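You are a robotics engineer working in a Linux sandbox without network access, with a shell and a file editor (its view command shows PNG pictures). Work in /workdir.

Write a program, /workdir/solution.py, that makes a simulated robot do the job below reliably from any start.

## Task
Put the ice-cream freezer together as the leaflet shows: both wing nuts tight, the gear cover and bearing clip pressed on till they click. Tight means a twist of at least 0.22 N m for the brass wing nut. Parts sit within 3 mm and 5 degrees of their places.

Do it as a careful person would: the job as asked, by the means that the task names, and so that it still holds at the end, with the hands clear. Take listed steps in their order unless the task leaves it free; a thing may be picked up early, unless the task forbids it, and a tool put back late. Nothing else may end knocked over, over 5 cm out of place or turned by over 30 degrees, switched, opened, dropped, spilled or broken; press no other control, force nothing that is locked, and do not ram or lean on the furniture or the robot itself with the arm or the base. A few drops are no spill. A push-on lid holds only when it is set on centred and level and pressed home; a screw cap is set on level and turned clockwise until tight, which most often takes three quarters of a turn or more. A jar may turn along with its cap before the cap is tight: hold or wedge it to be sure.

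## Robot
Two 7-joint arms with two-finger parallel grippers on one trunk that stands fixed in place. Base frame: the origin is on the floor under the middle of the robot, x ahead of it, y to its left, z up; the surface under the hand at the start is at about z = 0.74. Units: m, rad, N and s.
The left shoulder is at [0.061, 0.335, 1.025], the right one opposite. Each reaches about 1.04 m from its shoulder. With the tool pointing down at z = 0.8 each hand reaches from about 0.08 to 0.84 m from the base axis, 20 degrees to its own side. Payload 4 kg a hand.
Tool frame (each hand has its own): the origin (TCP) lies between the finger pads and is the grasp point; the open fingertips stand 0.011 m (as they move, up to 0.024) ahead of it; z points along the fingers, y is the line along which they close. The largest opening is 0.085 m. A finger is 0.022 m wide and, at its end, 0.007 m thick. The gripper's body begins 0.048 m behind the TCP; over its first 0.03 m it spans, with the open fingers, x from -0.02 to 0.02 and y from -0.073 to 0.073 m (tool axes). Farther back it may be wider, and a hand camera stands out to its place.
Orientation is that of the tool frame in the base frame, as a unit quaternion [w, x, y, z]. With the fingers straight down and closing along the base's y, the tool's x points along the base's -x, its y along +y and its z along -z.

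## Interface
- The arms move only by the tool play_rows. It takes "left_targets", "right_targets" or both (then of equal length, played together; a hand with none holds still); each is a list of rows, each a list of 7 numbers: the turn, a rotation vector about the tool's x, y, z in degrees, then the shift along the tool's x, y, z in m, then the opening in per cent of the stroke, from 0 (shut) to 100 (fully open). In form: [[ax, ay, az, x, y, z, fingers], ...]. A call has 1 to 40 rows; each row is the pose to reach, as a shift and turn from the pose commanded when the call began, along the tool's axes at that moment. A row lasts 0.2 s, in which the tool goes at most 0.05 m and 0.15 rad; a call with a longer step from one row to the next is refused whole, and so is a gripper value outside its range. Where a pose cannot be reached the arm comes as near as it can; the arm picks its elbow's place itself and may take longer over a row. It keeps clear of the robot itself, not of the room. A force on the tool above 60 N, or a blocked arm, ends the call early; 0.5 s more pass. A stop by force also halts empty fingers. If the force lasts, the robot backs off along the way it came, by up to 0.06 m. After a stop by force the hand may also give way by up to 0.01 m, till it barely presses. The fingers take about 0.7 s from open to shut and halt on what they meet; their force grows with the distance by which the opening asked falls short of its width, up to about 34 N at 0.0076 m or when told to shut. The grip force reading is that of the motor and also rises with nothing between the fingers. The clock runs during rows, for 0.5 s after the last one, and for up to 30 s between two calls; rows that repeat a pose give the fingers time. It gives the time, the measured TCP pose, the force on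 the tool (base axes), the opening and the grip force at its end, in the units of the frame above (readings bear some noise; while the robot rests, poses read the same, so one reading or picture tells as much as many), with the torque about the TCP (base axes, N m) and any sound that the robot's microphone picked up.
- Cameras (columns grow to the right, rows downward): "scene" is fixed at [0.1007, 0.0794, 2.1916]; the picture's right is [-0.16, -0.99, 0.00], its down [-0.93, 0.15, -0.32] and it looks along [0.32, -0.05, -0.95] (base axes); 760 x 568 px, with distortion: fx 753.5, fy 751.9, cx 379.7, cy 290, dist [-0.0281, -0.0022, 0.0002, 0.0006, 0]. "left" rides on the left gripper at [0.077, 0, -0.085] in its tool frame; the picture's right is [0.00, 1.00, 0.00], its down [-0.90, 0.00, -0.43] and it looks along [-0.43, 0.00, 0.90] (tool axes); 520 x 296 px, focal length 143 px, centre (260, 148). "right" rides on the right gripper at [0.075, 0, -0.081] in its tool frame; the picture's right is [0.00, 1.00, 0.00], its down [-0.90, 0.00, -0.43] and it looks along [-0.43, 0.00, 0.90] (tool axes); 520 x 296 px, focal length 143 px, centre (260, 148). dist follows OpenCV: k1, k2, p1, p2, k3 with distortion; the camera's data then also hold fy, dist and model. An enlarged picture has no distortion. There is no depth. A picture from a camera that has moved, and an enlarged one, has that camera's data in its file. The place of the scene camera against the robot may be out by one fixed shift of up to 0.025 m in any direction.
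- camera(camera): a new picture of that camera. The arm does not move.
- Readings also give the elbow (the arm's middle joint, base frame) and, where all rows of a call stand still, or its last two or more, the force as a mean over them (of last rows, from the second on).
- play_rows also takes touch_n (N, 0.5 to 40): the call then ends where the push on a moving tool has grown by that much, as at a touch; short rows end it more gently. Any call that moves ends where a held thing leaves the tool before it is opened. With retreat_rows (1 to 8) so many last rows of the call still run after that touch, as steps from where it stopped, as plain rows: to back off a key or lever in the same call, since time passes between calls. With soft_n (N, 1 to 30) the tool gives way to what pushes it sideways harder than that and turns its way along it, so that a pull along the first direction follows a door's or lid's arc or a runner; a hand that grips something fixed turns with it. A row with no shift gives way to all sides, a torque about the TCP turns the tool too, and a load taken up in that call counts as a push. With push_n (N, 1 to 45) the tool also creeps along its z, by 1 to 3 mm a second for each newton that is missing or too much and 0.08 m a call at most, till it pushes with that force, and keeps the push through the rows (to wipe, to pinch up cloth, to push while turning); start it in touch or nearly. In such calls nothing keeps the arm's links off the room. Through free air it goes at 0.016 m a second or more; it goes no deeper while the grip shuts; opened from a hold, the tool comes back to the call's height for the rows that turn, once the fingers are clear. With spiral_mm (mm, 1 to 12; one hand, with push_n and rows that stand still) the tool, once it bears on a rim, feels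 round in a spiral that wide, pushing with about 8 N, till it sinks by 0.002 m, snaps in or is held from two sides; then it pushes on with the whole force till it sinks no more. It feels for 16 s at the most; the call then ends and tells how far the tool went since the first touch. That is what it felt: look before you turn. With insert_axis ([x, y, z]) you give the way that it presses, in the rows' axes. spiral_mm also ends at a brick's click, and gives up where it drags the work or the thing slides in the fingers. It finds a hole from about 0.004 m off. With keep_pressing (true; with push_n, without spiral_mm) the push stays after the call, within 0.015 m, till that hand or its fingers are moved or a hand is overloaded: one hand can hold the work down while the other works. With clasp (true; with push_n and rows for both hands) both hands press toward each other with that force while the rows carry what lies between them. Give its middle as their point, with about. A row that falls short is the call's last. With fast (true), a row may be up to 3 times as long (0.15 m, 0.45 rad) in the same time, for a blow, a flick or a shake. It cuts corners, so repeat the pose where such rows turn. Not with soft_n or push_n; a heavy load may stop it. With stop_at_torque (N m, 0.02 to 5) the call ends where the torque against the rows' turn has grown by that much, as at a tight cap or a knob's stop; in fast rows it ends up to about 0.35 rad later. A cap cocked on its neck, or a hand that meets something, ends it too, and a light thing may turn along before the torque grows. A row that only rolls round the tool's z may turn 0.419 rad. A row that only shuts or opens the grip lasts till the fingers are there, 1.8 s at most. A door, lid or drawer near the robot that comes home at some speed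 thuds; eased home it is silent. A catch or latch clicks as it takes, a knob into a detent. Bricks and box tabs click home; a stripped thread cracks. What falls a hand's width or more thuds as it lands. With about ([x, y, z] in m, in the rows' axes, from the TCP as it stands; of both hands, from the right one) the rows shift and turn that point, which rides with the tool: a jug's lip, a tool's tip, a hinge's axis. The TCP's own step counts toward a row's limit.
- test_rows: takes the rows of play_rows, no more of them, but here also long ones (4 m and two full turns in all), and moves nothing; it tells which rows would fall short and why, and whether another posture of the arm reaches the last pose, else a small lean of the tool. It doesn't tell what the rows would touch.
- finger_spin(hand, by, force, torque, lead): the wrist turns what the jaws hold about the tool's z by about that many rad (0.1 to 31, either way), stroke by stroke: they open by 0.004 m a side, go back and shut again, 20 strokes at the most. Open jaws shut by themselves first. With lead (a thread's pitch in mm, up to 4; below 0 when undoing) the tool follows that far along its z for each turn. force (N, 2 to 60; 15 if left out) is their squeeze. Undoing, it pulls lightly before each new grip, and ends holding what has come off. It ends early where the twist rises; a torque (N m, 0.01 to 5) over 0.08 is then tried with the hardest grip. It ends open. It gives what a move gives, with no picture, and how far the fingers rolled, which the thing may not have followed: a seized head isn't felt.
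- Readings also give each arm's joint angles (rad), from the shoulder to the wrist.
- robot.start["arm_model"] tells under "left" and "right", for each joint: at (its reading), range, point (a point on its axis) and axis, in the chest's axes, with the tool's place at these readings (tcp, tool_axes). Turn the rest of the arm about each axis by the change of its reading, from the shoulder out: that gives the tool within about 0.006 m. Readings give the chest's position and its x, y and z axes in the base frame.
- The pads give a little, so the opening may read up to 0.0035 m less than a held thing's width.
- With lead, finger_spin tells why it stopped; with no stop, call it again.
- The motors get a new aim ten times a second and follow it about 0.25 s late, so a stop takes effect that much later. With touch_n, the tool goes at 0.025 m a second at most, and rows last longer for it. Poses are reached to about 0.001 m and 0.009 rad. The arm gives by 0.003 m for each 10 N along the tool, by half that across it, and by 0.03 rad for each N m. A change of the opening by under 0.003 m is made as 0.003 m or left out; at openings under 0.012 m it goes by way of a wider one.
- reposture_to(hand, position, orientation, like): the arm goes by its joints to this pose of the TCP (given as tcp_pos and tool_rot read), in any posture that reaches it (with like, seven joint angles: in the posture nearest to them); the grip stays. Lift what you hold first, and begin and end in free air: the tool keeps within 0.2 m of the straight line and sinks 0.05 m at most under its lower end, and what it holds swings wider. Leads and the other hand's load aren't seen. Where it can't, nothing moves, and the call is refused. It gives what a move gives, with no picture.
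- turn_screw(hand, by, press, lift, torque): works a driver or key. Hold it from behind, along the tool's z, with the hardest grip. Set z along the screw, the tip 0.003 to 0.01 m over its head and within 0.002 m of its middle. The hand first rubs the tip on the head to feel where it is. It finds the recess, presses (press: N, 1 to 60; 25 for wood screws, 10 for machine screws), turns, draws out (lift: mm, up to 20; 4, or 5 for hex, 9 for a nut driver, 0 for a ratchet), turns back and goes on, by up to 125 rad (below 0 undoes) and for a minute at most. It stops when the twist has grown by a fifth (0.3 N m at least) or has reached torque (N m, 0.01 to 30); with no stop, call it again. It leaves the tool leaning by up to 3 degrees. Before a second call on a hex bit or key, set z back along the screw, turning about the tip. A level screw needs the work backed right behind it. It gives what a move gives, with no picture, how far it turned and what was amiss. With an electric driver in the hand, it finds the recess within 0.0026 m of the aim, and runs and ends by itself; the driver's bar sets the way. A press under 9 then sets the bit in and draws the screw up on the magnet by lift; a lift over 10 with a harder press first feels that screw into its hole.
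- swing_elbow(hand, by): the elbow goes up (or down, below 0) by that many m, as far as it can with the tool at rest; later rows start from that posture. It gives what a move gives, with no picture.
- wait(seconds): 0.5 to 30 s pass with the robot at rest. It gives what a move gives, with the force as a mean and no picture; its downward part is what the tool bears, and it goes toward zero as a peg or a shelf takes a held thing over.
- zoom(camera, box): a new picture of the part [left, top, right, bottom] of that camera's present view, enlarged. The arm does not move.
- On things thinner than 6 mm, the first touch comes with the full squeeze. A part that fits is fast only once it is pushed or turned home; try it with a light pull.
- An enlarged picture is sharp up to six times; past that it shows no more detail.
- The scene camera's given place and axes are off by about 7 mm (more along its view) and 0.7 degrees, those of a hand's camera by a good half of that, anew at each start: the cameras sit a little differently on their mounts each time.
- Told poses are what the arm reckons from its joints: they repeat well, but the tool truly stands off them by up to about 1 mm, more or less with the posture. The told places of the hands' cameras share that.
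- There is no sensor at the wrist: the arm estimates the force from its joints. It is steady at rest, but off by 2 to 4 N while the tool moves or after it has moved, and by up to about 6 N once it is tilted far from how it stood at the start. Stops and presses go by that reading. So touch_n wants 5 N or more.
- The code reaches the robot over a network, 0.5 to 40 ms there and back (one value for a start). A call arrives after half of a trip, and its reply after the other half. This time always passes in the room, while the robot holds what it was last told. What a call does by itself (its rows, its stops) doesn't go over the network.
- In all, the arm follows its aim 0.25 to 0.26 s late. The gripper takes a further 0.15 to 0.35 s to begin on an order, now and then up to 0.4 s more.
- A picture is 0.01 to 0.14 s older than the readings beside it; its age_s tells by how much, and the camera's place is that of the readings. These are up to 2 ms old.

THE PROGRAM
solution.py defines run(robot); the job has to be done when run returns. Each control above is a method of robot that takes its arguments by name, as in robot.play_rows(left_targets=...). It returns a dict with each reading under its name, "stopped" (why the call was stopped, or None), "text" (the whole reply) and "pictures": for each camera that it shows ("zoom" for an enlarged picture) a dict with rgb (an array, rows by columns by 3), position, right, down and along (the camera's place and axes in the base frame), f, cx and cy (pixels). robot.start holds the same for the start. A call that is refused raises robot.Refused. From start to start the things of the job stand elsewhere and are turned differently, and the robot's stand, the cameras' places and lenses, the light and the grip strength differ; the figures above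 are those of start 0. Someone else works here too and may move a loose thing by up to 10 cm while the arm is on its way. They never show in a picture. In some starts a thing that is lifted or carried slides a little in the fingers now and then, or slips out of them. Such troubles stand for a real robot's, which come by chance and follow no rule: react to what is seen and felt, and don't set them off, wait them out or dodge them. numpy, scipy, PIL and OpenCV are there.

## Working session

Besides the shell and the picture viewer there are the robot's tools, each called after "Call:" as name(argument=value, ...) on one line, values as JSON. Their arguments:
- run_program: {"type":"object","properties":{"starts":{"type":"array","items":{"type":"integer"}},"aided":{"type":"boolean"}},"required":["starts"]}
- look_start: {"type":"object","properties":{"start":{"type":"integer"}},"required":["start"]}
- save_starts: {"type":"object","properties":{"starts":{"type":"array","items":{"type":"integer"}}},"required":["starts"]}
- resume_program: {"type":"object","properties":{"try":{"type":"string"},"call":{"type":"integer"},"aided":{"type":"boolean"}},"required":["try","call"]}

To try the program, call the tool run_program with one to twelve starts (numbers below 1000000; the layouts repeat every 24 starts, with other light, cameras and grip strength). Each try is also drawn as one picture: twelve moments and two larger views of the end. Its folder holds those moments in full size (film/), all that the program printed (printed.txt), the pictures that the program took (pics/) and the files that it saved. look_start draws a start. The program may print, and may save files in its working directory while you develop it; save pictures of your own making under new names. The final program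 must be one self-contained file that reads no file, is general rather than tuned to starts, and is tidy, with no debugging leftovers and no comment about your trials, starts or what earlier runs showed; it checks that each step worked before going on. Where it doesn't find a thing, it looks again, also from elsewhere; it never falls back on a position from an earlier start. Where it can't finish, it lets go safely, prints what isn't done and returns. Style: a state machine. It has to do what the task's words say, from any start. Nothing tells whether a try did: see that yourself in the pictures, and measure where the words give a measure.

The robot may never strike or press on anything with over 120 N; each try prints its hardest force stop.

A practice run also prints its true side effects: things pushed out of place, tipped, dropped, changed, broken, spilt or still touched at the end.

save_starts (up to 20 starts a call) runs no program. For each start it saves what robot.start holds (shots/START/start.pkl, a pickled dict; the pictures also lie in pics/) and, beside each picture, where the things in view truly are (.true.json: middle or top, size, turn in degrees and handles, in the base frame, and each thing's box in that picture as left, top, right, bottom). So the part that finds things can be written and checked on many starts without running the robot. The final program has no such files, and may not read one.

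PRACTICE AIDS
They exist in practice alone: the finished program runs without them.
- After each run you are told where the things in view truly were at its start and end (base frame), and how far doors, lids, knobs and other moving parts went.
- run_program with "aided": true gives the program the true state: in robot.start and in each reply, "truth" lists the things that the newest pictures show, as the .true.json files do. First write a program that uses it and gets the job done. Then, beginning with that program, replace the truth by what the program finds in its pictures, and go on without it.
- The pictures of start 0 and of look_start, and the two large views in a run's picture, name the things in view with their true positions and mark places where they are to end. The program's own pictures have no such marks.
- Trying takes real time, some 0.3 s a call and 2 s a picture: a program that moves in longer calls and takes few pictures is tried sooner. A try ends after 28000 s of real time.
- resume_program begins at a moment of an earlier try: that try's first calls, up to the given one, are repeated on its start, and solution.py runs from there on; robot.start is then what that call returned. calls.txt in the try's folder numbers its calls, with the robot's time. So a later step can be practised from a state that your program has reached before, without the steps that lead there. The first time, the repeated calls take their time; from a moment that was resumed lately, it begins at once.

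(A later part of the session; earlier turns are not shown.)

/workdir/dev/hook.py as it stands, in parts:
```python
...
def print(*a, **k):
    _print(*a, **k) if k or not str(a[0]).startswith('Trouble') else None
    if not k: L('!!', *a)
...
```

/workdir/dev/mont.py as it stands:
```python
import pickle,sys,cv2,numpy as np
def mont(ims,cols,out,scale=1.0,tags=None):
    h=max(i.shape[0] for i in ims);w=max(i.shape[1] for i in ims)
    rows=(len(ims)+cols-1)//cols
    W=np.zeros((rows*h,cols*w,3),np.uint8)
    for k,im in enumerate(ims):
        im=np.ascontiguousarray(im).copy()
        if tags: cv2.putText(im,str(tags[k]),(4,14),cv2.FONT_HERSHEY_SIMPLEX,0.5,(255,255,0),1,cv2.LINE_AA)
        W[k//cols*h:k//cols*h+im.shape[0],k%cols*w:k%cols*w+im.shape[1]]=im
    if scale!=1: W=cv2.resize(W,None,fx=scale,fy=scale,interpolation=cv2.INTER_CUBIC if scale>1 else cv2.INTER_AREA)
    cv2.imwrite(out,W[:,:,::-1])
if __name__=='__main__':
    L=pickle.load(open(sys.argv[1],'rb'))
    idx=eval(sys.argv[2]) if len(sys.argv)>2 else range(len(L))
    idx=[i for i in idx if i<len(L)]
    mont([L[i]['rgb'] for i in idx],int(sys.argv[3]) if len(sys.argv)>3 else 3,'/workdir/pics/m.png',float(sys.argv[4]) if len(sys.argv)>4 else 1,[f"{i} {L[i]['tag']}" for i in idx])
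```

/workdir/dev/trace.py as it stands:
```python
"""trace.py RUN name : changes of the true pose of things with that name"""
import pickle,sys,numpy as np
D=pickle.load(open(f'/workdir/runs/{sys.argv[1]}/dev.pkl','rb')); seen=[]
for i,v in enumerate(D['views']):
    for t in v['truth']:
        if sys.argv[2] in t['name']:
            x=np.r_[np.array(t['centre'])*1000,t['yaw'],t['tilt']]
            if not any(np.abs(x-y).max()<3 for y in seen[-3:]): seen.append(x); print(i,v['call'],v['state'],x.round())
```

```bash
cd /workdir; python3 dev/lg.py 017_start84 286 312 . 200; echo ....; python3 dev/lg.py 017_start84 313 425 'FIT.*(frame|tub)|==|!!|PLAN|SUNK|SLIDE|held' 170; python3 dev/trace.py 017_start84 frame
```

```text
286 l 4r  (700.9 173.7 931.1 -13.4 -0.1 0) e(0.6 -0.1 0.4) F(1 -0 -2) Tz-0.05 w47.2 J86,3,1265  
286 == check spacer
287 l 4r  (701.0 173.8 960.0 -13.4 -0.1 0) e(0.1 0.1 0) F(2 -0 -2) Tz-0.12 w60.0 J91,3,1266  
289 l 4r  (623.3 190.7 970.4 -13.4 -0.2 0) e(-0.5 -0.2 0.4) F(3 -1 -1) Tz-0.01 w60.0 J78,5,1345  
291 l 5r  (576.9 103.2 974.7 -13.4 -0.1 0.1) e(0.2 -0.5 -0.3) F(2 1 -1) Tz-0.04 w60.0 J77,-5,1356  
292 FIT#95 tub [87] share 0.75 d(0.6 0.6 0 0 0 -0.5) (652.2 87.3 740.0 61.1) TRUE (653 88 740) yaw 61 tilt 0
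292 FIT#96 spacer [85, 86] share 0.47 d(0.1 -0.1 0 0) (700.1 173.9 875.0 -28.9) TRUE (702 174 865) yaw -47 tilt 0
292 FIT#97 spacer [85, 86] share 0.62 d(2.1 0.5 0 0) (702.2 173.5 869.5 -28.9) TRUE (702 174 865) yaw -47 tilt 0
292 FIT#98 spacer [85, 86] share 0.85 d(1.0 0.2 0 0) (701.1 173.8 865.0 -28.9) TRUE (702 174 865) yaw -47 tilt 0
292 == choose gear frame
292 PLAN right  gear frame cost 6.2 (652.3 -175.3 779.8 29.5 15.0 0) -> (647.7 87.2 930.8 -178.9 15.0 0) cpu 0.1
292 == approach gear frame
293 l 16r  (400.0 450.6 1080.4 0 0.1 -0.3) e(0 0.6 0.4) F(2 -3 -2) Tz-0.12 w60.0 J81,23,1442  
294 r 21r  (651.8 -175.5 819.3 29.5 15.2 0.1) e(-0.5 -0.2 -0.7) F(-1 -2 1) Tz0.11 w81.3 J91,15,1194  
295 FIT#99 gear frame [88] share 0.67 d(0 -0.7 0 0 0 0.7) (647.7 -177.6 740.0 -89.8) TRUE (648 -177 740) yaw -91 tilt 0
296 r 2r  (652.1 -175.5 814.0 30.3 15.1 0) e(0.5 -0.2 0) F(-2 -0 1) Tz-0.08 w81.3 J90,16,1193  
297 FIT#100 gear frame [89] share 0.66 d(0 0 0 0) (647.7 -177.5 740.0 -89.8) TRUE (648 -177 740) yaw -91 tilt 0
297 == grasp gear frame
298 r 6r t (651.4 -175.3 787.4 30.3 15.1 0) e(-0.2 0 -0.4) F(-1 -1 0) Tz0.04 w81.3 J87,16,1182  
299 r 3r t (652.2 -174.8 780.1 30.2 14.9 -0.4) e(0.6 0.5 0.3) F(-1 -0 1) Tz-0.09 w81.3 J86,16,1180  
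300 r 2r  (652.3 -174.8 780.6 30.2 14.5 -0.3) e(0.1 0 0.5) F(-2 -0 1) Tz0.01 w64.0 J85,16,1183  
301 FIT#101 gear frame [90] share 0.61 d(-0.2 0 0 0) (647.7 -177.4 740.0 -89.8) TRUE (648 -177 740) yaw -91 tilt 0
301 == lift gear frame
302 r 6r  (651.7 -175.0 805.2 30.2 14.5 -0.1) e(-0.6 -0.2 -0.4) F(-2 -0 -3) Tz-0.15 w64.0 J88,16,1194  
302 == aim gear frame
303 r 40r  (764.3 94.4 989.8 178.0 27.4 -8.6) e(1.3 -0.7 -0.8) F(-2 -2 -2) Tz-0.17 w63.7 J69,143,1229  
304 r 1r  (762.8 96.1 990.6 177.9 26.9 -8.9) e(-0.2 1.0 0) F(-2 -1 -3) Tz-0.06 w63.7 J70,143,1227  
305 FIT#102 tub [91] share 0.79 d(-1.4 -0.9 0 0 0 0.4) (652.4 85.7 740.0 61.5) TRUE (653 88 740) yaw 61 tilt 0
306 r 7r  (815.8 185.1 953.5 171.5 39.4 -21.6) e(-1.2 -0.9 -22.1) F(-2 -1 -2) Tz-0.09 w63.7 J47,135,1182  
307 r 2r  (817.8 186.1 1004.1 168.8 41.2 -24.9) e(0.8 0.1 28.5) F(-2 -3 1) Tz0.14 w63.7 J47,134,1201  
307 !! Trouble: the right arm could not reach its goal
307 == recover gear frame
308 r 6r  (818.3 186.8 1070.4 165.7 44.4 -29.5) e(0.5 0.7 -7.0) F(-2 -2 -2) Tz-0.06 w63.7 J46,134,1230  
309 r reposture_to {position: [0.4, -0.45, 1.08], orientation: [0, 1.0, 0, 0], like: [-0.33, 0.15, 0, 1.55, 0, 1.4, 0.33]} (400.0 -449.7 1080.0 -0.1 0.3 0.1)  F(-1 -0 -3) Tz0.16 w63.7 J81,20,1442  
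309 == put_back gear frame
310 r 22r  (653.2 -175.8 816.4 30.3 14.1 -0.5) e(0.9 -0.8 0.8) F(-1 -1 -2) Tz-0.03 w63.7 J88,11,1199  
311 FIT#103 gear frame [92] share 0.51 d(0.3 -0.6 0 -1.2 -0.7 0) (648.3 -178.7 775.8 -89.6 -0.7 -0.7) TRUE (649 -179 767) yaw -90 tilt 3
311 FIT#104 gear frame [92] share 0.62 d(0.7 -1.2 -0.2 -2.9 -1.7 0.5) (647.7 -179.1 775.6 -89.1 -1.7 -2.4) TRUE (649 -179 767) yaw -90 tilt 3
311 SLIDE gear frame (-1.2 -0.7 -0.2 -2.9 -1.7 0.5) true (0 -1 -9) tilt 3 cpu 1.5
312 r 2r  (651.4 -175.4 809.1 29.6 11.2 -0.1) e(-0.2 0.1 0) F(-1 -1 -2) Tz-0.10 w63.7 J81,10,1217  
....
316 SUNK gear frame True 0.4 off (0.4 0)
318 == survey gear frame
348 FIT#105 tub [104, 98, 97] share 0.70 d(0.9 1.3 0 0 0 -0.5) (651.6 87.1 740.0 61.0) TRUE (653 88 740) yaw 61 tilt 0
348 FIT#107 gear frame [106, 97, 105] share 0.53 d(0 0 0 0) (648.1 -178.4 740.0 -90.4) TRUE (649 -177 740) yaw -91 tilt 0
348 == choose gear frame
348 PLAN right  gear frame cost 6.3 (642.0 -172.1 780.7 -45.4 -30.0 0) -> (654.1 78.7 931.7 106.0 -30.0 0) cpu 0.1
348 == approach gear frame
350 FIT#114 gear frame [107] share 0.70 d(-1.2 -0.3 0 0 0 0.1) (647.9 -177.2 740.0 -90.3) TRUE (649 -177 740) yaw -91 tilt 0
352 FIT#115 gear frame [108] share 0.68 d(-0.1 0 0 0 0 -0.1) (647.8 -177.1 740.0 -90.4) TRUE (649 -177 740) yaw -91 tilt 0
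352 == grasp gear frame
356 FIT#116 gear frame [109] share 0.66 d(0.1 0.1 0 0 0 0.1) (648.0 -177.2 740.0 -90.3) TRUE (648 -177 740) yaw -91 tilt 0
356 == lift gear frame
357 r 6r  (640.9 -170.6 805.9 -45.5 -30.0 0.1) e(-0.5 0.2 0.3) F(-1 -0 -1) Tz-0.17 w55.7 J38,-89,1288 the held thing left the tool
357 !! Trouble: the gear frame has slipped out of the fingers
357 == recover gear frame
360 == survey gear frame
389 FIT#117 tub [114, 113, 121] share 0.71 d(0 -0.2 0 0 0 -0.1) (651.8 87.0 740.0 60.9) TRUE (653 88 740) yaw 61 tilt 0
389 FIT#119 gear frame [114, 113] share 0.18 d(-0.2 -0.7 0 0 0 -0.7) (652.3 86.5 891.0 60.2) TRUE (646 -175 740) yaw -92 tilt 0
389 FIT#120 gear frame [120, 121, 119] share 0.56 d(0 0 0 0) (646.7 -175.1 740.0 -91.6) TRUE (646 -175 740) yaw -92 tilt 0
389 == choose gear frame
389 PLAN right  gear frame cost 9.2 (650.7 -173.0 779.8 28.5 15.0 0) -> (647.3 87.0 930.8 -179.1 15.0 0) cpu 0.1
389 == approach gear frame
391 FIT#127 gear frame [124] share 0.67 d(-0.7 -0.8 0 0 0 0.4) (645.9 -174.5 740.0 -91.2) TRUE (646 -175 740) yaw -92 tilt 0
393 FIT#128 gear frame [125] share 0.66 d(-0.3 -0.1 0 0) (645.9 -174.2 740.0 -91.2) TRUE (646 -175 740) yaw -92 tilt 0
393 == grasp gear frame
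397 FIT#129 gear frame [126] share 0.60 d(-0.2 0 0 0) (645.8 -174.0 740.0 -91.2) TRUE (646 -174 740) yaw -92 tilt 0
397 == lift gear frame
398 == aim gear frame
401 FIT#130 tub [127] share 0.76 d(-1.4 -1.6 0 0 0 13.8) (652.5 85.0 740.0 74.7) TRUE (653 88 740) yaw 61 tilt 0
405 FIT#131 tub [128, 129] share 0.44 d(1.8 -0.5 0 0 0 -0.6) (653.4 86.6 740.0 74.1) TRUE (653 88 740) yaw 61 tilt 0
405 == insert gear frame
407 FIT#132 gear frame [130] share 0.63 d(-0.1 0.2 0.1 0.2 0.1 -0.1) (652.6 87.4 932.8 73.9 0.1 0.2) TRUE (652 87 933) yaw 73 tilt 0
407 FIT#133 gear frame [130] share 0.63 d(0 0.2 0.1 0 0.2 -0.3) (652.6 87.5 932.8 73.7 0.2 0) TRUE (652 87 933) yaw 73 tilt 0
407 held gear frame (0 0 0 0) true (-0 -0 0) tilt 0 cpu 1.5
416 SUNK gear frame True -0.2 off (0.1 0.3)
416 == release gear frame
418 == check gear frame
424 FIT#134 tub [133] share 0.71 d(-1.4 0 0 0 0 -12.4) (653.0 85.3 740.0 61.7) TRUE (653 88 740) yaw 61 tilt 0
424 FIT#135 gear frame [131, 132] share 0.31 d(-0.6 -0.1 2.7 -10.0 0 0.2) (652.8 84.7 903.7 61.9 0 -10.0) TRUE (649 89 863) yaw 74 tilt 16
424 FIT#136 gear frame [131, 132] share 0.39 d(-2.3 4.0 2.7 -10.0 0 -0.4) (648.4 85.2 898.2 61.2 0 -10.0) TRUE (649 89 863) yaw 74 tilt 16
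424 FIT#137 gear frame [131, 132] share 0.43 d(-0.1 3.2 2.7 -10.0 -0.1 0.7) (650.1 86.7 893.7 62.3 0 -10.0) TRUE (649 89 863) yaw 74 tilt 16
424 == choose wing nut
424 PLAN right  wing nut cost 0.1 (627.3 -426.3 767.0 48.2) -> (606.0 -1.9 934.0 31.7) cpu 0.1
424 == approach wing nut
0 4 wake [ 685. -178.  760.  -91.    0.]
91 305 aim [742. 117. 965.  62.  18.]
92 311 put_back [ 686. -179.  793.  -90.    3.]
126 397 grasp [ 683. -175.  760.  -92.    0.]
127 401 aim [758. 117. 968.  61.  17.]
128 403 aim [779. 219. 952.  63.  30.]
129 405 aim [699.   7. 954.  60.   0.]
130 407 insert [617.  98. 953.  73.   0.]
131 420 check [613.  99. 903.  74.  16.]
201 743 tighten [610. 100. 902.  73.  16.]
202 751 tighten [607. 102. 902.  71.  16.]
204 799 tighten [586. 124. 902.  58.  16.]
```

```bash
cd /workdir; python3 dev/lg.py 017_start74 298 320 . 200; python3 dev/lg.py 017_start74 321 470 'PLAN|!!|SUNK|SLIDE|held|FIT.*tub' 170;  python3 dev/trace.py 017_start74 frame; python3 dev/trace.py 017_start74 tub
```

```text
299 r 4r  (574.2 -0.3 970.1 34.0 -10.4 -0.4) e(-1.0 0.4 0.1) F(0 -1 -0) Tz0.13 w60.0 J64,5,1361  
301 r 5r  (619.0 88.4 974.8 34.0 -10.4 -0.4) e(0.5 0 -0.2) F(0 -3 -1) Tz0.25 w60.0 J78,-1,1288  
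302 FIT#99 tub [90] share 0.70 d(0 -0.8 0 0 0 0.2) (668.9 119.2 740.0 64.3) TRUE (669 119 740) yaw 64 tilt 0
302 FIT#100 spacer [88, 89] share 0.46 d(0.1 1.4 0 0) (626.3 31.2 875.0 -10.7) TRUE (626 31 865) yaw -135 tilt 0
302 FIT#101 spacer [88, 89] share 0.59 d(-0.2 1.0 0 0) (625.9 31.0 869.5 -10.7) TRUE (626 31 865) yaw -135 tilt 0
302 FIT#102 spacer [88, 89] share 0.80 d(-0.8 0.6 0 0) (625.3 30.7 865.0 -10.7) TRUE (626 31 865) yaw -135 tilt 0
302 == choose gear frame
302 PLAN right  gear frame cost 7.6 (612.8 -200.3 780.3 10.7 20.0 0) -> (662.9 118.8 931.3 -175.7 20.0 0) cpu 0.3
302 == approach gear frame
303 r 18r  (611.6 -200.1 820.0 10.7 19.9 0) e(-1.2 0.2 0) F(-0 -1 -0) Tz0.25 w80.8 J91,3,1214  
304 FIT#103 gear frame [91] share 0.55 d(0.4 -0.9 0 0 0 0.8) (606.0 -201.4 740.0 -108.5) TRUE (606 -201 740) yaw -109 tilt 0
305 r 2r  (612.5 -200.7 814.3 11.2 20.2 0) e(0.6 -0.5 0.3) F(0 -1 -1) Tz0.09 w80.8 J91,3,1207  
306 FIT#104 gear frame [92] share 0.55 d(0.1 -0.1 0 0) (605.9 -201.5 740.0 -108.5) TRUE (606 -201 740) yaw -109 tilt 0
306 == grasp gear frame
307 r 6r t (611.9 -200.0 788.3 11.6 20.0 0) e(0.1 0.3 0) F(-0 -2 -1) Tz0.20 w80.8 J88,4,1199  
308 r 3r t (611.4 -200.2 779.7 11.6 20.0 0) e(-0.4 0.1 -0.6) F(1 -0 -0) Tz0.16 w80.8 J87,4,1195  
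309 r 2r  (611.6 -200.2 780.1 11.6 20.0 0) e(0.2 0 0.4) F(1) Tz0.09 w64.0 J87,3,1195  
310 FIT#105 gear frame [93] share 0.49 d(-0.4 0.1 0 0 0 -0.1) (606.1 -201.1 740.0 -108.6) TRUE (606 -201 740) yaw -109 tilt 0
310 == lift gear frame
311 r 6r  (611.3 -200.3 805.0 11.7 20.0 0.1) e(-0.3 -0.1 -0.1) F(1 -2 -4) Tz-0.09 w64.0 J89,3,1207  
311 == aim gear frame
312 r 40r  (769.4 114.8 989.9 171.6 31.8 -10.0) e(-0.4 -0.2 0.5) F(-1 -2 -3) Tz0.18 w64.0 J65,134,1225  
313 r 6r  (779.0 130.2 990.4 -179.2 33.6 -8.9) e(1.3 -0.5 0.3) F(-0 -2 -3) Tz0.14 w64.0 J63,143,1218  
314 FIT#106 tub [94] share 0.75 d(-1.7 -1.1 0 0) (669.2 117.2 740.0 64.3) TRUE (669 119 740) yaw 64 tilt 0
315 r 7r  (820.2 218.4 919.6 173.3 44.4 -21.2) e(-4.0 -2.8 -55.5) F(-1 -1 -2) Tz0.13 w64.0 J41,131,1151 the arm was blocked
315 !! Trouble: the right arm was stopped: the arm was blocked
315 == recover gear frame
315 == put_back gear frame
316 r 40r  (611.3 -201.0 1025.0 11.9 14.5 0.7) e(-0.1 -0.5 4.1) F(0 -0 -3) Tz0.04 w63.6 J112,2,1283  
317 r 9r  (611.7 -200.6 814.9 11.8 19.7 -0.1) e(0.3 -0.1 -0.2) F(1 -1 -3) Tz0.02 w63.6 J90,4,1213  
318 FIT#107 gear frame [95] share 0.25 d(0 0 0.1 0.2 0.1 0) (606.5 -201.5 774.8 -108.5 0.3 0.5) TRUE (605 -202 743) yaw -107 tilt 12
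318 FIT#108 gear frame [95] share 0.50 d(3.5 -5.3 0.1 -10.2 -6.8 1.1) (600.3 -203.1 774.8 -106.9 -6.5 -10.0) TRUE (605 -202 743) yaw -107 tilt 12
318 SLIDE gear frame (-6.1 -1.6 0.1 -10.2 -6.8 1.1) true (-2 -1 -32) tilt 12 cpu 1.2
319 r 4r  (609.1 -200.9 810.2 11.1 8.0 0.8) e(0 0.4 0.6) F(-1 -1 -4) Tz0.16 w63.6 J68,6,1276  
320 r 4r t (608.9 -201.0 790.1 11.1 8.1 0.8) e(-0.2 0.3 -0.5) F(-0 -0 -3) Tz0.20 w63.6 J66,6,1266  
323 SUNK gear frame True -0.1 off (-0.2 -0.1)
355 FIT#109 tub [107, 100] share 0.51 d(2.3 1.0 0 0 0 0.5) (669.3 119.7 740.0 64.9) TRUE (669 119 740) yaw 64 tilt 0
355 FIT#110 tub [107, 100] share 0.52 d(0.1 0 0 0) (669.3 119.8 740.0 64.9) TRUE (669 119 740) yaw 64 tilt 0
355 PLAN right  gear frame cost 10.7 (613.4 -199.3 780.3 11.0 20.0 0) -> (663.3 119.2 931.3 -175.1 20.0 0) cpu 0.2
367 FIT#122 tub [113] share 0.72 d(-2.6 -0.5 0 0 0 -0.2) (668.7 117.1 740.0 64.6) TRUE (669 119 740) yaw 64 tilt 0
368 !! Trouble: the right arm was stopped: the arm was blocked
371 held gear frame (0 0 0 0) true (0 1 -0) tilt 0 cpu 1.0
376 SUNK gear frame True 0.1 off (-0.4 0.1)
408 FIT#125 tub [118, 119, 117] share 0.74 d(3.9 1.0 0 0 0 -0.8) (669.4 121.1 740.0 63.9) TRUE (669 119 740) yaw 64 tilt 0
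408 PLAN right  gear frame cost 13.8 (611.8 -202.1 780.3 11.5 20.0 0) -> (663.4 120.7 931.3 -176.1 20.0 0) cpu 0.3
420 FIT#137 tub [132] share 0.74 d(-3.9 -0.8 0 0 0 0.1) (668.4 117.2 740.0 64.0) TRUE (669 119 740) yaw 64 tilt 0
421 !! Trouble: the right arm was stopped: the arm was blocked
424 held gear frame (0 0 0 0) true (1) tilt 0 cpu 1.2
429 SUNK gear frame True -0.1 off (0 0)
461 FIT#140 tub [138, 137, 145] share 0.63 d(3.9 0.7 0 0) (669.5 121.1 740.0 64.0) TRUE (669 119 740) yaw 64 tilt 0
461 PLAN right  gear frame cost 16.8 (610.7 -202.7 780.3 12.0 20.0 0) -> (663.5 120.7 931.3 -176.0 20.0 0) cpu 0.2
0 4 wake [ 641. -213.  760. -109.    0.]
94 314 aim [756. 151. 968.  65.  16.]
95 318 put_back [ 640. -213.  788. -107.   12.]
114 371 put_back [ 641. -213.  795. -109.    0.]
115 381 survey [ 641. -213.  760. -109.    0.]
132 420 aim [756. 152. 967.  64.  16.]
171 529 aim [808. 245. 951.  69.  34.]
172 532 aim [699.  50. 955.  64.   0.]
173 534 insert [635. 136. 954.  64.   1.]
174 548 check [635. 135. 911.  64.   0.]
184 584 run_down [634. 136. 909.  64.   5.]
186 596 run_down [634. 136. 908.  64.   8.]
0 4 wake [715. 104. 827.   5.   0.]
24 59 slide_tub [669. 119. 827.  64.   0.]
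```

```bash
cd /workdir; cat > dev/shares.py <<'E'
"""shares.py RUNS : shares of fits by state and kind, split by whether they agree with the truth"""
import sys,re,glob,numpy as np,collections
R=collections.defaultdict(list)
for r in sys.argv[1:]:
  for d in sorted(glob.glob(f'/workdir/runs/{r}_start*')):
    st='';rows=[]
    for l in open(d+'/log.txt'):
        m=re.match(r'\[\s*(\d+)\s+([\d.]+)\]\s*(.*)',l)
        if not m: continue
        t=m[3]
        if t.startswith('=='): st=t.split()[1]; step=' '.join(t.split()[2:]); k=0; continue
        f=re.match(r'FIT#(\d+) (.*?) \[(.*?)\] share (\S+)',t)
        if f and st in('aim','check','approach','run_down','tighten','set_down','slide_tub'):
            k+=1
            if st=='check' and k in(2,3): continue
            key=(st,step if st in('aim','check') else '',f[2],k if st in('aim','check') else 0)
            R[key].append((float(f[4]),d.split('start')[-1]+'#'+f[1]))
for k in sorted(R):
    v=sorted(R[k]); print(k,len(v),'med %.2f'%np.median([x[0] for x in v]),' '.join(f'{a:.2f}:{b}' for a,b in v[:4]))
E
python3 dev/shares.py 016 017 | sed "s/[',]//g"
```

```text
(aim bearing clip gear frame 2) 19 med 0.83 0.61:51#247 0.79:74#290 0.79:89#280 0.79:89#294
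(aim bearing clip gear frame 3) 1 med 0.22 0.22:51#229
(aim bearing clip tub 1) 21 med 0.76 0.16:51#217 0.18:51#227 0.68:74#289 0.69:89#279
(aim bearing clip tub 2) 2 med 0.43 0.41:51#218 0.45:51#228
(aim crank gear frame 2) 13 med 0.72 0.65:20#191 0.66:79#193 0.68:85#205 0.69:87#188
(aim crank tub 1) 13 med 0.75 0.69:20#190 0.71:79#192 0.72:85#204 0.72:86#205
(aim cream cylinder tub 1) 17 med 0.74 0.62:89#26 0.63:89#22 0.64:79#25 0.67:72#25
(aim cream cylinder tub 2) 17 med 0.75 0.62:89#27 0.65:89#23 0.69:72#26 0.69:79#26
(aim cream cylinder tub 3) 1 med 0.62 0.62:89#28
(aim crown gear dasher 2) 14 med 0.84 0.74:74#240 0.77:89#234 0.78:74#244 0.83:78#182
(aim crown gear tub 1) 14 med 0.77 0.68:89#233 0.71:74#239 0.71:74#243 0.73:79#173
(aim dasher cream cylinder 2) 17 med 0.82 0.65:89#44 0.67:89#40 0.69:83#34 0.75:79#37
(aim dasher tub 1) 17 med 0.72 0.64:83#33 0.66:79#36 0.66:89#39 0.66:89#43
(aim gear cover gear frame 2) 13 med 0.77 0.73:20#202 0.74:57#221 0.74:74#275 0.74:85#216
(aim gear cover tub 1) 13 med 0.77 0.70:85#215 0.71:20#201 0.71:87#203 0.75:74#274
(aim gear frame tub 1) 31 med 0.74 0.68:83#118 0.68:85#120 0.70:86#122 0.70:89#130
(aim gear frame tub 2) 26 med 0.76 0.44:84#131 0.49:89#161 0.51:89#157 0.60:20#108
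(aim lid cream cylinder 2) 16 med 0.82 0.70:89#77 0.74:79#70 0.77:83#80 0.79:87#70
(aim lid tub 1) 16 med 0.72 0.63:89#76 0.65:79#69 0.65:83#79 0.66:87#69
(aim scraper dasher 2) 37 med 0.79 0.56:57#82 0.72:57#67 0.74:89#66 0.75:57#78
(aim scraper tub 1) 37 med 0.74 0.66:57#81 0.67:57#77 0.67:87#58 0.67:89#65
(aim spacer tub 1) 32 med 0.71 0.63:79#80 0.63:89#88 0.64:79#91 0.66:83#101
(aim spacer tub 2) 32 med 0.76 0.72:74#96 0.72:89#89 0.73:79#81 0.74:20#92
(aim wing nut tub 1) 33 med 0.75 0.24:83#210 0.60:83#178 0.68:20#118 0.68:20#149
(aim wing nut tub 2) 33 med 0.77 0.24:83#211 0.61:83#179 0.68:74#180 0.69:89#202
(aim wing nut tub 3) 1 med 0.65 0.65:83#180
(approach  bearing clip 0) 56 med 0.80 0.30:20#209 0.53:51#256 0.54:51#255 0.55:51#257
(approach  crank 0) 33 med 0.60 0.41:79#183 0.45:79#190 0.47:79#182 0.48:79#189
(approach  cream cylinder 0) 34 med 0.69 0.08:80#19 0.13:57#23 0.63:72#23 0.64:72#22
(approach  crown gear 0) 30 med 0.82 0.75:89#230 0.76:79#170 0.76:89#231 0.78:74#236
(approach  dasher 0) 32 med 0.72 0.62:83#30 0.62:89#36 0.63:83#31 0.63:89#37
(approach  gear cover 0) 33 med 0.75 0.42:87#195 0.61:87#200 0.64:87#201 0.70:83#109
(approach  gear frame 0) 46 med 0.66 0.53:74#166 0.54:74#120 0.54:74#135 0.54:74#149
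(approach  lid 0) 33 med 0.76 0.11:83#63 0.69:89#74 0.70:87#66 0.70:89#73
(approach  scraper 0) 66 med 0.79 0.71:83#52 0.74:83#53 0.74:89#51 0.75:80#60
(approach  spacer 0) 68 med 0.80 0.01:85#75 0.67:20#89 0.68:20#88 0.69:57#112
(approach  tub 0) 12 med 0.71 0.67:87#19 0.69:20#19 0.69:79#20 0.69:87#20
(approach  wing nut 0) 70 med 0.83 0.77:89#198 0.78:74#176 0.78:83#175 0.78:89#199
(check bearing clip bearing clip 4) 27 med 0.81 0.71:74#300 0.74:79#229 0.75:86#270 0.77:89#286
(check bearing clip tub 1) 27 med 0.75 0.68:89#297 0.68:89#311 0.71:89#283 0.72:74#293
(check crank crank 4) 13 med 0.66 0.59:87#194 0.61:79#199 0.62:85#211 0.63:20#197
(check crank tub 1) 13 med 0.76 0.71:85#208 0.73:79#196 0.74:20#194 0.74:86#209
(check cream cylinder cream cylinder 4) 16 med 0.74 0.54:89#34 0.58:83#29 0.59:79#32 0.67:87#32
(check cream cylinder cream cylinder 5) 1 med 0.60 0.60:89#35
(check cream cylinder tub 1) 16 med 0.72 0.62:89#31 0.64:79#29 0.67:83#26 0.68:87#29
(check crown gear crown gear 4) 13 med 0.77 0.71:51#191 0.71:89#240 0.72:20#186 0.73:74#250
(check crown gear tub 1) 13 med 0.78 0.68:74#247 0.68:89#237 0.73:79#177 0.73:86#198
(check dasher dasher 4) 16 med 0.71 0.58:89#50 0.63:79#43 0.65:83#40 0.66:86#57
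(check dasher tub 1) 16 med 0.73 0.64:89#47 0.65:83#37 0.66:79#40 0.69:72#40
(check gear cover gear cover 4) 22 med 0.73 0.63:74#285 0.64:86#227 0.66:80#277 0.67:86#223
(check gear cover tub 1) 22 med 0.76 0.72:20#205 0.73:87#211 0.74:85#219 0.74:86#220
(check gear frame gear frame 4) 16 med 0.69 0.43:84#137 0.52:74#175 0.63:20#114 0.64:86#129
(check gear frame tub 1) 16 med 0.76 0.68:74#172 0.69:20#111 0.71:84#134 0.74:85#124
(check lid lid 4) 16 med 0.82 0.50:89#83 0.77:51#77 0.79:57#99 0.80:79#76
(check lid lid 5) 1 med 0.79 0.79:89#84
(check lid tub 1) 16 med 0.72 0.61:89#80 0.63:79#73 0.68:83#83 0.69:74#77
(check scraper scraper 4) 33 med 0.75 0.50:80#80 0.69:57#73 0.70:72#54 0.71:57#88
(check scraper tub 1) 33 med 0.74 0.65:83#59 0.66:89#58 0.66:89#69 0.67:57#70
(check spacer spacer 4) 32 med 0.83 0.77:89#95 0.80:74#102 0.80:79#87 0.80:79#98
(check spacer tub 1) 32 med 0.72 0.63:79#84 0.64:89#92 0.66:72#95 0.66:79#95
(check wing nut tub 1) 30 med 0.78 0.65:89#226 0.71:83#152 0.71:84#163 0.72:20#142
(check wing nut wing nut 4) 30 med 0.83 0.74:85#158 0.79:74#205 0.79:84#166 0.80:20#145
(run_down  wing nut 0) 586 med 0.83 0.27:72#164 0.77:89#206 0.77:89#210 0.77:89#212
(set_down  bearing clip 0) 11 med 0.85 0.80:20#102 0.80:20#103 0.82:86#118 0.83:86#116
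(set_down  gear cover 0) 9 med 0.74 0.71:83#112 0.72:80#166 0.72:80#167 0.73:83#113
(slide_tub  tub 0) 6 med 0.70 0.66:79#21 0.67:72#21 0.69:87#21 0.72:20#21
(tighten  wing nut 0) 36 med 0.83 0.44:84#205 0.48:83#166 0.64:84#203 0.64:84#204
```

```bash
cd /workdir; grep -h "FIT#17[2-5] " runs/017_start74/log.txt | cut -c1-200; grep -h "FIT#\(7[6-9]\|80\) " runs/017_start80/log.txt | cut -c1-200;  grep -h "FIT#\(8[0-4]\) " runs/017_start89/log.txt | cut -c1-200; python3 dev/sv.py 017_start74 "f[175]" 017_start84 "f[130,131,137]" 017_start89 "f[161]" -3x1
```

```text
[552  920.2]   FIT#172 tub [176] share 0.68 d(-1.2 -0.7 0.0 0.0 0.0 -0.2) (668.5 116.8 740.0 64.1 0.0 0.0) TRUE (669 119 740) yaw 64 tilt 0
[552  920.2]   FIT#173 gear frame [174, 175] share 0.30 d(-0.9 -0.3 2.7 -10.0 0.1 -1.5) (668.3 115.8 903.7 62.6 0.0 -10.0) TRUE (668 119 891) yaw 64 tilt 0
[552  920.2]   FIT#174 gear frame [174, 175] share 0.38 d(-0.8 1.9 0.0 0.0 0.0 -0.1) (666.5 116.9 895.5 64.0 0.0 0.0) TRUE (668 119 891) yaw 64 tilt 0
[552  920.2]   FIT#175 gear frame [174, 175] share 0.52 d(0.7 0.7 0.0 0.0 0.0 -0.1) (668.2 117.7 891.0 64.0 0.0 0.0) TRUE (668 119 891) yaw 64 tilt 0
[197  359.2]   FIT#76 scraper [69] share 0.69 d(0.2 -0.2 0.7 -0.0 -0.3 0.4) (600.6 -91.5 990.0 -89.8 -0.2 -0.0) TRUE (600 -93 990) yaw -91 tilt 0
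[216  380.8]   FIT#77 tub [72] share 0.76 d(-0.2 -0.2 0.0 0.0 0.0 0.1) (600.0 -69.6 740.0 -89.9 0.0 0.0) TRUE (600 -70 740) yaw -90 tilt 0
[216  380.8]   FIT#78 scraper [70, 71] share 0.65 d(0.8 0.3 0.0 0.0 0.0 -1.0) (601.0 -92.8 875.7 -91.2 0.0 0.0) TRUE (601 -93 866) yaw -91 tilt 1
[216  380.8]   FIT#79 scraper [70, 71] share 0.72 d(0.8 0.4 0.0 0.0 0.0 -1.1) (601.1 -92.9 870.2 -91.2 0.0 0.0) TRUE (601 -93 866) yaw -91 tilt 1
[216  380.8]   FIT#80 scraper [70, 71] share 0.50 d(-3.4 0.6 0.0 0.0 0.0 -1.2) (601.3 -88.7 865.7 -91.4 0.0 0.0) TRUE (601 -93 866) yaw -91 tilt 1
[243  383.3]   FIT#80 tub [72] share 0.61 d(-0.3 -0.4 0.0 0.0 0.0 0.2) (636.0 71.5 740.0 -87.4 0.0 0.0) TRUE (638 72 740) yaw -87 tilt 0
[243  383.3]   FIT#81 tub [72] share 0.61 d(-0.3 -0.4 0.0 0.0 0.0 0.2) (636.0 71.5 740.0 -87.4 0.0 0.0) TRUE (638 72 740) yaw -87 tilt 0
[243  383.3]   FIT#82 lid [70, 71] share 0.34 d(2.2 0.1 0.0 0.0 0.0 -0.0) (638.6 70.2 881.0 -27.4 0.0 0.0) TRUE (639 72 871) yaw 144 tilt 0
[243  383.3]   FIT#83 lid [70, 71] share 0.50 d(1.3 0.3 0.0 0.0 0.0 -0.0) (638.0 70.7 875.5 -27.4 0.0 0.0) TRUE (639 72 871) yaw 144 tilt 0
[243  383.3]   FIT#84 lid [70, 71] share 0.79 d(0.6 0.2 0.0 0.0 0.0 -0.0) (637.3 71.0 871.0 -27.4 0.0 0.0) TRUE (639 72 871) yaw 144 tilt 0
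```

View /workdir/pics/m.png

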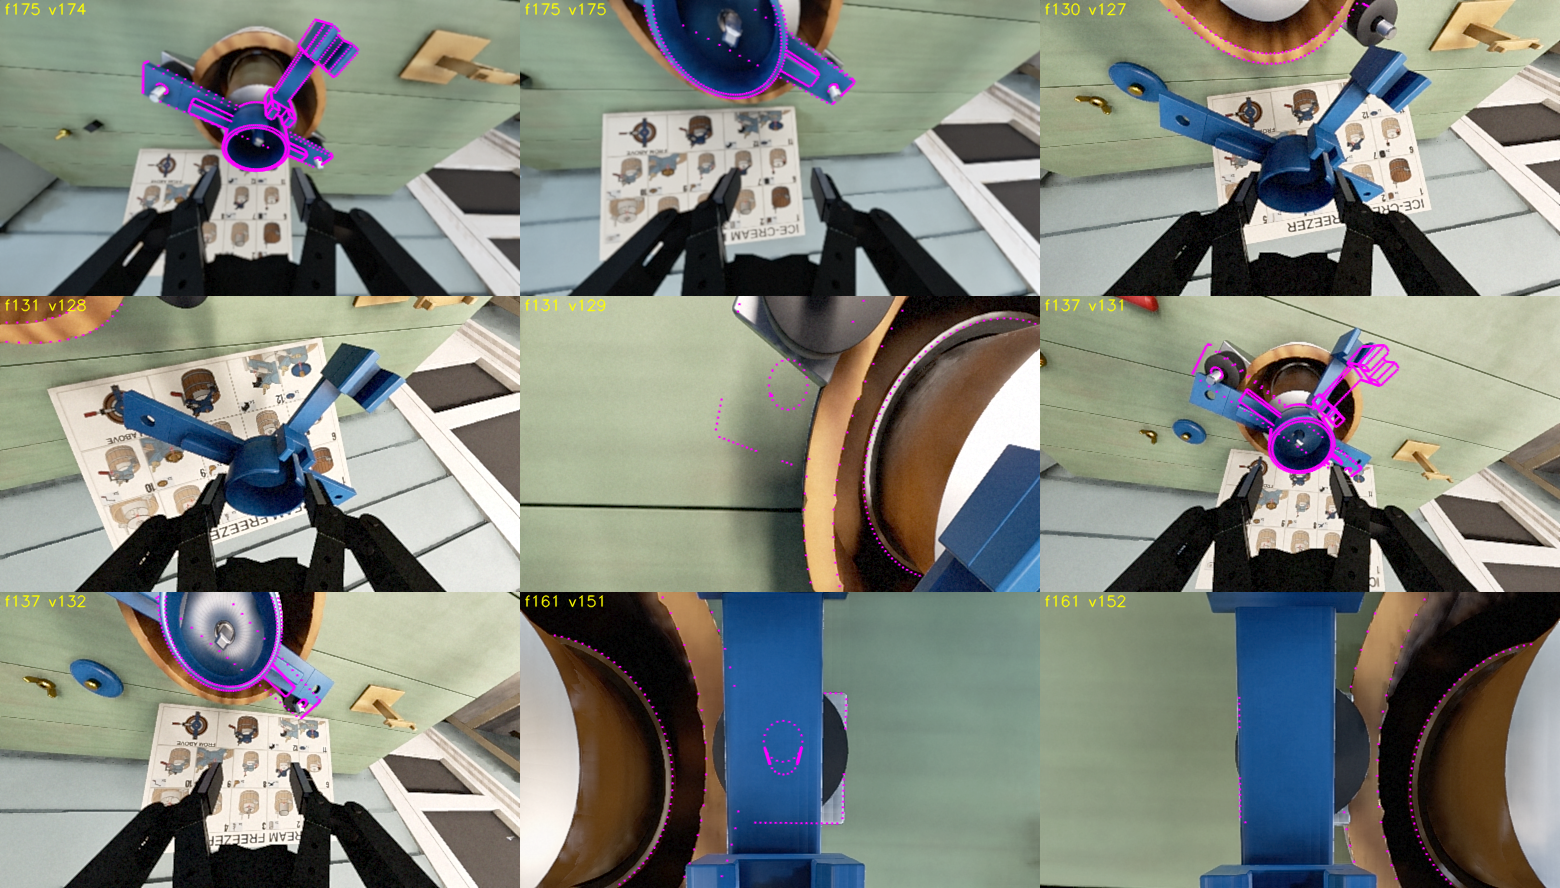

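```bash
cd /workdir; python3 dev/lg.py 017_start76 312 350 'r |SUNK|SLIDE|held' 170 | sed 's/ J[-0-9,]*//; s/Tz[-0-9.]* //'; echo; python3 dev/lg.py 017_start78 314 345 'r |SUNK|SLIDE|held' 170 | sed 's/ J[-0-9,]*//; s/Tz[-0-9.]* //'; echo; python3 dev/lg.py 017_start85 334 364 'r |SUNK|SLIDE|held' 170 | sed 's/ J[-0-9,]*//; s/Tz[-0-9.]* //'
```

```text
312 r 6r  (651.6 -206.7 803.2 34.5 -4.9 0) e(0.8 0.2 -0.2) F(-0 -1 -2) w63.6  
312 == aim gear frame
313 r 18r  (508.5 18.1 988.8 28.3 -4.9 0.2) e(-0.8 0 0.4) F(0 -1 -3) w63.6  
315 r 5r  (534.7 -66.3 973.5 27.9 -4.9 0.2) e(0.4 -0.6 0.1) F(-1 1 -3) w63.6  
317 r 9r  (537.3 132.6 973.3 27.9 -4.9 0.2) e(-0.1 0.1 -0.1) F(0 -1 -3) w63.6  
318 == insert gear frame
319 r 6r  (593.4 62.6 971.6 28.4 -5.2 -0.1) e(-0.1 0.5 0.2) F(0 1 -2) w63.6  
320 FIT#107 gear frame [96] share 0.63 d(-0.1 0.1 0.2 0.1 0.1 0) (595.4 63.6 933.4 -91.1 -0.1 0.4) TRUE (596 63 933) yaw -92 tilt 0
320 FIT#108 gear frame [96] share 0.64 d(-0.1 0.1 0.3 0 0.1 0) (595.4 63.6 933.5 -91.2 -0.1 0.3) TRUE (596 63 933) yaw -92 tilt 0
320 held gear frame (0 0 0 0) true (1 -0 -0) tilt 0 cpu 1.9
321 r 2r  (593.8 62.1 965.2 28.4 -4.9 0.5) e(0.3 0 -0.2) F(-0 0 -3) w63.6  
322 r 1r t (593.4 62.1 962.4 28.4 -5.0 0.2) e(-0.1 0 0) F(-1 1 -4) w63.6  
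323 r 3r t (593.5 62.2 956.8 28.4 -4.9 0.1) e(0 0.1 -0.6) F(0 0 -2) w63.6  
324 r 5r t (593.6 62.1 949.7 28.4 -4.9 0.1) e(0.1 0 0.3) F(-0 -1 -3) w63.6  
325 r 1r t (593.4 61.9 945.3 28.1 -5.1 0.2) e(-0.1 -0.2 -0.1) F(-1 0 -4) w63.6  
326 r 2r t (593.4 62.1 940.8 28.1 -4.9 -0.3) e(-0.1 0 0.4) F(-0 -0 -2) w63.6  
327 r 6r t (593.5 61.5 935.6 28.0 -5.5 0.9) e(0 -0.6 3.2) F(-0 -2 -2) w63.6 TOUCH
328 r 3r t (594.1 61.8 936.0 28.2 -5.0 0.5) e(0.6 -0.3 3.6) F(-2 -3 3) w63.6  
329 r 2r  (594.2 61.6 935.5 28.4 -5.1 0.5) e(0.4 0.4 2.5) F(-2 -4 6) w63.6  
330 r 2r  (593.7 61.3 933.5 28.4 -5.3 0.7) e(-0.1 0.4 1.0) F(-3 -4 8) w63.6  
331 r 2r t (593.8 61.3 933.5 28.4 -5.3 0.7) e(-0.6 -1.3 1.0) F(-4 -6 10) w63.6  
331 SUNK gear frame False 4.1 off (0.3 -0.8)
332 r 6r  (594.0 62.5 965.2 28.4 -4.8 0.1) e(-0.1 2.4 -8.3) F(1 1 -4) w63.6  
332 == aim gear frame
333 r 6r  (509.5 18.1 988.1 28.4 -4.8 0.1) e(0.1 -0.5 -0.3) F(1 -1 -4) w63.6  
335 r 5r  (534.8 -66.6 974.1 28.4 -5.0 0.3) e(0.7 -0.6 0.7) F(0 -0 -4) w63.6  
337 r 9r  (537.5 133.4 972.9 28.5 -5.0 0.3) e(-0.4 1.2 -0.5) F(0 -1 -3) w63.6  
338 == insert gear frame
339 r 6r  (594.0 61.4 972.1 28.0 -5.0 0.2) e(0.5 -0.8 0.7) F(-0 -0 -4) w63.6  
340 FIT#111 gear frame [100] share 0.61 d(-0.3 0.4 0.5 1.0 0.6 0) (596.2 62.7 934.2 -91.5 0.7 1.0) TRUE (596 62 930) yaw -92 tilt 2
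340 FIT#112 gear frame [100] share 0.64 d(-0.7 0.5 0.5 1.1 1.6 0) (596.2 63.1 934.2 -91.5 1.6 1.2) TRUE (596 62 930) yaw -92 tilt 2
340 SLIDE gear frame (0.5 0.7 0.5 1.1 1.6 0) true (0 -0 -4) tilt 2 cpu 2.0
341 r 2r  (593.2 62.1 964.8 28.0 -3.0 -0.9) e(-0.6 -0.5 -0.2) F(0 -0 -4) w63.6  
342 r 1r t (593.9 62.9 961.7 28.0 -3.5 -0.5) e(0.1 0.3 -0.3) F(-0 -0 -3) w63.6  
343 r 2r t (593.9 62.8 956.4 28.0 -3.4 -0.6) e(0.1 0.2 -0.6) F(0 1 -3) w63.6  
344 r 5r t (593.8 61.9 949.5 28.1 -2.8 -0.8) e(0 -0.7 0.5) F(2 -1 -2) w63.6  
345 r 1r t (593.8 63.0 945.1 28.2 -3.4 -0.9) e(0 0.4 0.1) F(-1 -1 -3) w63.6  
346 r 3r t (594.1 62.8 939.9 28.1 -3.1 -0.4) e(0.3 0.2 -0.1) F(1 -1 -2) w63.6  
347 r 6r t (593.7 62.0 935.1 28.2 -3.3 -0.4) e(-0.1 -0.6 3.1) F(-0 1 -2) w63.6 TOUCH
348 r 3r t (593.8 62.5 932.1 28.0 -3.3 -0.8) e(0 -0.1 0.1) F(-0 0 -3) w63.6  
349 r 5r t (593.8 62.6 929.4 27.9 -3.2 -0.6) e(0 0 4.4) F(-0 0 -0) w63.6 TOUCH
350 SUNK gear frame True 0.4 off (0 0)
350 == release gear frame

314 == insert gear frame
315 r 8r  (623.2 68.6 972.0 21.6 -10.1 0.1) e(0.3 0.1 -0.3) F(2 0 -3) w66.0  
316 FIT#107 gear frame [96] share 0.72 d(0 -0.1 0 -0.2 -0.1 0) (625.7 69.6 932.7 -83.8 0.1 0) TRUE (626 70 932) yaw -84 tilt 0
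316 FIT#108 gear frame [96] share 0.72 d(0 -0.2 0 -0.1 -0.2 -0.1) (625.6 69.6 932.7 -83.9) TRUE (626 70 932) yaw -84 tilt 0
316 held gear frame (0 0 0 0) true (0 0 -1) tilt 0 cpu 1.9
317 r 2r  (622.8 67.8 966.1 21.6 -9.7 0.1) e(-0.1 -0.7 -0.2) F(1 -0 -3) w66.0  
318 r 1r t (622.6 69.6 963.3 21.6 -9.7 0.1) e(-0.3 1.1 0) F(-1 -2 -4) w66.0  
319 r 3r t (623.4 68.1 958.0 21.7 -9.7 -0.3) e(0.5 -0.4 -0.3) F(-1 1 -3) w66.0  
320 r 6r t (623.4 68.6 954.0 21.2 -10.4 0.2) e(0.5 0.1 3.7) F(-2 -1 3) w66.0  
321 r 1r t (623.4 68.6 954.0 21.2 -10.4 0.2) e(0 0 0) F(-2 -1 4) w66.0  
322 r 2r  (622.5 67.9 951.7 21.0 -10.5 0.9) e(-0.5 -0.6 0.7) F(-1 -1 6) w66.0  
323 r 2r  (622.6 67.6 951.1 21.0 -10.6 1.0) e(0.2 -0.1 2.4) F(-1 -2 8) w66.0  
324 r 1r t (622.3 67.5 950.8 21.1 -10.5 0.8) e(-0.8 -0.5 -2.3) F(-1 -2 7) w66.0  
324 SUNK gear frame False 20.5 off (-0.6 -1.0)
325 r 4r  (622.1 67.6 966.8 21.1 -10.9 0.7) e(0.5 1.5 -4.0) F(0 -0 -3) w66.0  
325 == aim gear frame
326 r 6r  (519.5 29.3 989.7 21.1 -9.9 0.4) e(-0.4 0.1 0.4) F(-1 1 -2) w66.0  
328 r 5r  (503.7 -80.5 975.0 21.8 -9.9 -0.2) e(0.3 -0.1 0.7) F(1 1 -3) w66.0  
330 r 9r  (482.2 117.1 973.5 21.6 -9.5 -0.2) e(1.0 0.5 -0.8) F(-0 0 -3) w66.0  
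331 == insert gear frame
332 r 9r  (621.9 67.9 972.3 21.3 -9.9 -0.2) e(-0.9 -0.7 0) F(-0 0 -4) w66.0  
333 FIT#111 gear frame [100] share 0.67 d(-0.3 0.9 0.4 1.9 0.6 -0.1) (625.4 69.1 933.4 -84.2 0.4 2.0) TRUE (625 69 930) yaw -84 tilt 3
333 FIT#112 gear frame [100] share 0.69 d(-0.5 1.2 0.3 2.9 1.0 -0.1) (625.6 69.4 933.3 -84.2 0.9 2.9) TRUE (625 69 930) yaw -84 tilt 3
333 held gear frame (0 0 0 0) true (1 0 -3) tilt 3 cpu 2.0
334 r 2r  (622.7 68.9 966.7 21.3 -9.9 -0.2) e(-0.1 0.3 0.4) F(1 0 -4) w66.0  
335 r 1r t (622.8 68.6 964.1 21.2 -10.0 0.6) e(0 0 0.8) F(-0 -0 -4) w66.0  
336 r 3r t (623.1 68.6 957.7 21.4 -9.8 -0.5) e(0.3 0 -0.6) F(-0 0 -2) w66.0  
337 r 5r t (623.0 68.7 951.3 21.4 -9.7 0) e(0.2 0.1 1.0) F(-1 -0 -3) w66.0  
338 r 2r t (622.9 68.2 945.1 21.4 -9.8 0) e(0.1 -0.4 -1.2) F(0 -1 -2) w66.0  
339 r 2r t (622.7 68.8 942.1 21.5 -9.8 -0.1) e(-0.1 0.2 0.8) F(2 -1 -2) w66.0  
340 r 6r t (622.9 68.8 938.2 21.4 -10.4 0) e(0.1 0.2 4.9) F(1 -0 -1) w66.0 TOUCH
342 r 2r  (623.1 68.7 938.2 21.2 -10.3 0.1) e(-0.3 0.2 3.0) F(2 0 4) w66.0  
343 r 2r  (623.1 68.7 938.2 21.2 -10.3 0.1) e(-0.4 0 3.0) F(-0 -2 8) w66.0  
344 r 2r  (623.3 68.7 938.1 21.2 -10.4 0.2) e(0.3 0.4 2.9) F(-2 -2 12) w66.0  
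345 r 2r  (623.3 68.7 938.1 21.2 -10.7 0.2) e(0.3 0.4 3.0) F(-1 -2 14) w66.0  

334 == insert gear frame
335 r 9r  (643.8 78.7 973.9 14.7 -14.7 0.3) e(-0.1 -0.9 1.0) F(-1 -1 -4) w66.0  
336 FIT#114 gear frame [107] share 0.65 d(0 -0.1 -0.2 -0.2) (648.1 79.9 933.8 -90.3 0 -0.2) TRUE (649 81 934) yaw -91 tilt 0
336 FIT#115 gear frame [107] share 0.65 d(0.1 -0.1 -0.5 -0.1) (648.0 79.8 933.5 -90.2 0.1 -0.1) TRUE (649 81 934) yaw -91 tilt 0
336 held gear frame (0 0 0 0) true (1 1 -0) tilt 0 cpu 1.6
337 r 2r  (643.7 79.4 966.5 14.7 -14.7 0.3) e(-0.2 -0.2 -0.4) F(-0 -2 -3) w66.0  
338 r 1r t (644.2 80.0 964.7 14.9 -14.8 -0.2) e(0.3 0.4 0.8) F(-0 -2 -2) w66.0  
339 r 3r t (643.8 79.9 958.0 14.7 -14.4 0.3) e(-0.1 0.3 -0.9) F(-0 0 -2) w66.0  
340 r 5r t (643.9 79.2 953.4 14.7 -15.0 0) e(0 -0.4 2.5) F(2 -1 1) w66.0  
341 r 1r t (643.9 79.2 953.2 14.7 -14.9 -0.1) e(0 0 -0.2) F(3 -1 1) w66.0  
342 r 2r  (645.5 79.7 950.9 14.7 -15.4 -0.4) e(1.0 0.6 0.7) F(4 -1 2) w66.0  
343 r 1r t (645.9 80.0 949.9 14.6 -15.5 -0.5) e(1.0 -0.3 2.3) F(5 -1 4) w66.0  
344 r 1r t (645.8 80.0 949.8 14.4 -15.6 -0.5) e(-0.1 0 -0.1) F(6 -0 4) w66.0  
344 SUNK gear frame False 18.9 off (1.9 0.4)
345 r 4r  (645.3 80.3 964.0 14.4 -15.6 -0.4) e(-2.1 -0.2 -5.8) F(-0 -1 -2) w66.0  
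345 == aim gear frame
346 r 6r  (538.8 52.1 990.7 14.7 -14.9 0.3) e(-0.3 -0.6 0.8) F(0 -2 -3) w66.0  
348 r 5r  (512.3 -53.6 974.6 14.7 -14.6 0.3) e(0.5 0.8 -0.3) F(1 -1 -3) w66.0  
350 r 9r  (509.6 144.0 975.2 14.6 -14.7 0.3) e(0.3 0.2 0.3) F(-0 -1 -3) w66.0  
351 == insert gear frame
352 r 8r  (643.8 80.0 973.0 14.5 -14.8 0.4) e(0.1 0.2 0.1) F(-1 -1 -2) w66.0  
353 FIT#118 gear frame [111] share 0.49 d(0.1 -0.2 0.3 -0.5 -0.1 0) (647.9 81.3 933.4 -90.3 0.1 -0.5) TRUE (648 82 914) yaw -91 tilt 9
353 FIT#119 gear frame [111] share 0.65 d(1.2 -3.6 -0.4 -7.6 -2.8 0.1) (644.5 80.2 932.7 -90.1 -2.6 -7.6) TRUE (648 82 914) yaw -91 tilt 9
353 SLIDE gear frame (-3.6 -1.2 -0.4 -7.6 -2.8 0.1) true (-0 0 -19) tilt 9 cpu 1.6
354 r 3r  (641.3 78.6 966.7 14.8 -22.6 0.8) e(-0.8 -0.4 -0.1) F(-2 -1 -3) w66.0  
355 r 1r t (642.0 79.1 963.1 14.8 -22.8 1.0) e(-0.1 0.1 -0.7) F(-2 -2 -4) w66.0  
356 r 2r t (643.1 79.5 959.6 14.2 -23.1 1.2) e(1.0 0.5 0.8) F(0 -2 -2) w66.0  
357 r 6r t (642.6 79.1 952.2 14.6 -22.9 0.7) e(0.5 0.1 1.4) F(2 0 1) w66.0  
358 r 2r t (642.5 79.1 952.0 14.5 -23.0 0.6) e(0.4 0.1 1.2) F(2 -1 3) w66.0  
359 r 2r t (642.9 78.9 951.3 14.8 -23.1 0.6) e(0.8 -0.1 4.5) F(4 1 7) w66.0  
360 r 2r  (642.9 79.2 950.6 15.0 -23.1 0.2) e(-0.7 0.1 2.3) F(4 0 8) w66.0  
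361 r 2r  (643.1 79.8 949.6 15.2 -23.0 -0.3) e(-0.6 0.5 2.0) F(1 -1 11) w66.0  
362 r 2r  (643.4 80.4 948.1 15.4 -23.0 -0.5) e(0.1 0.8 1.5) F(0 0 12) w66.0  
363 r 3r {push_n: 10, spiral_mm: 4} (645.7 76.5 942.1 14.4 -24.3 8.0) e(2.3 -3.9 -6.0) F(-1 -2 -2) w66.4 it sank and bears again, or is held from two side
363 SUNK gear frame False 11.3 off (3.6 -2.5)
364 r 5r  (646.0 76.8 966.5 14.2 -24.2 8.3) e(0.3 0.3 -0.3) F(-1 -1 -3) w66.4  
364 == aim gear frame
```

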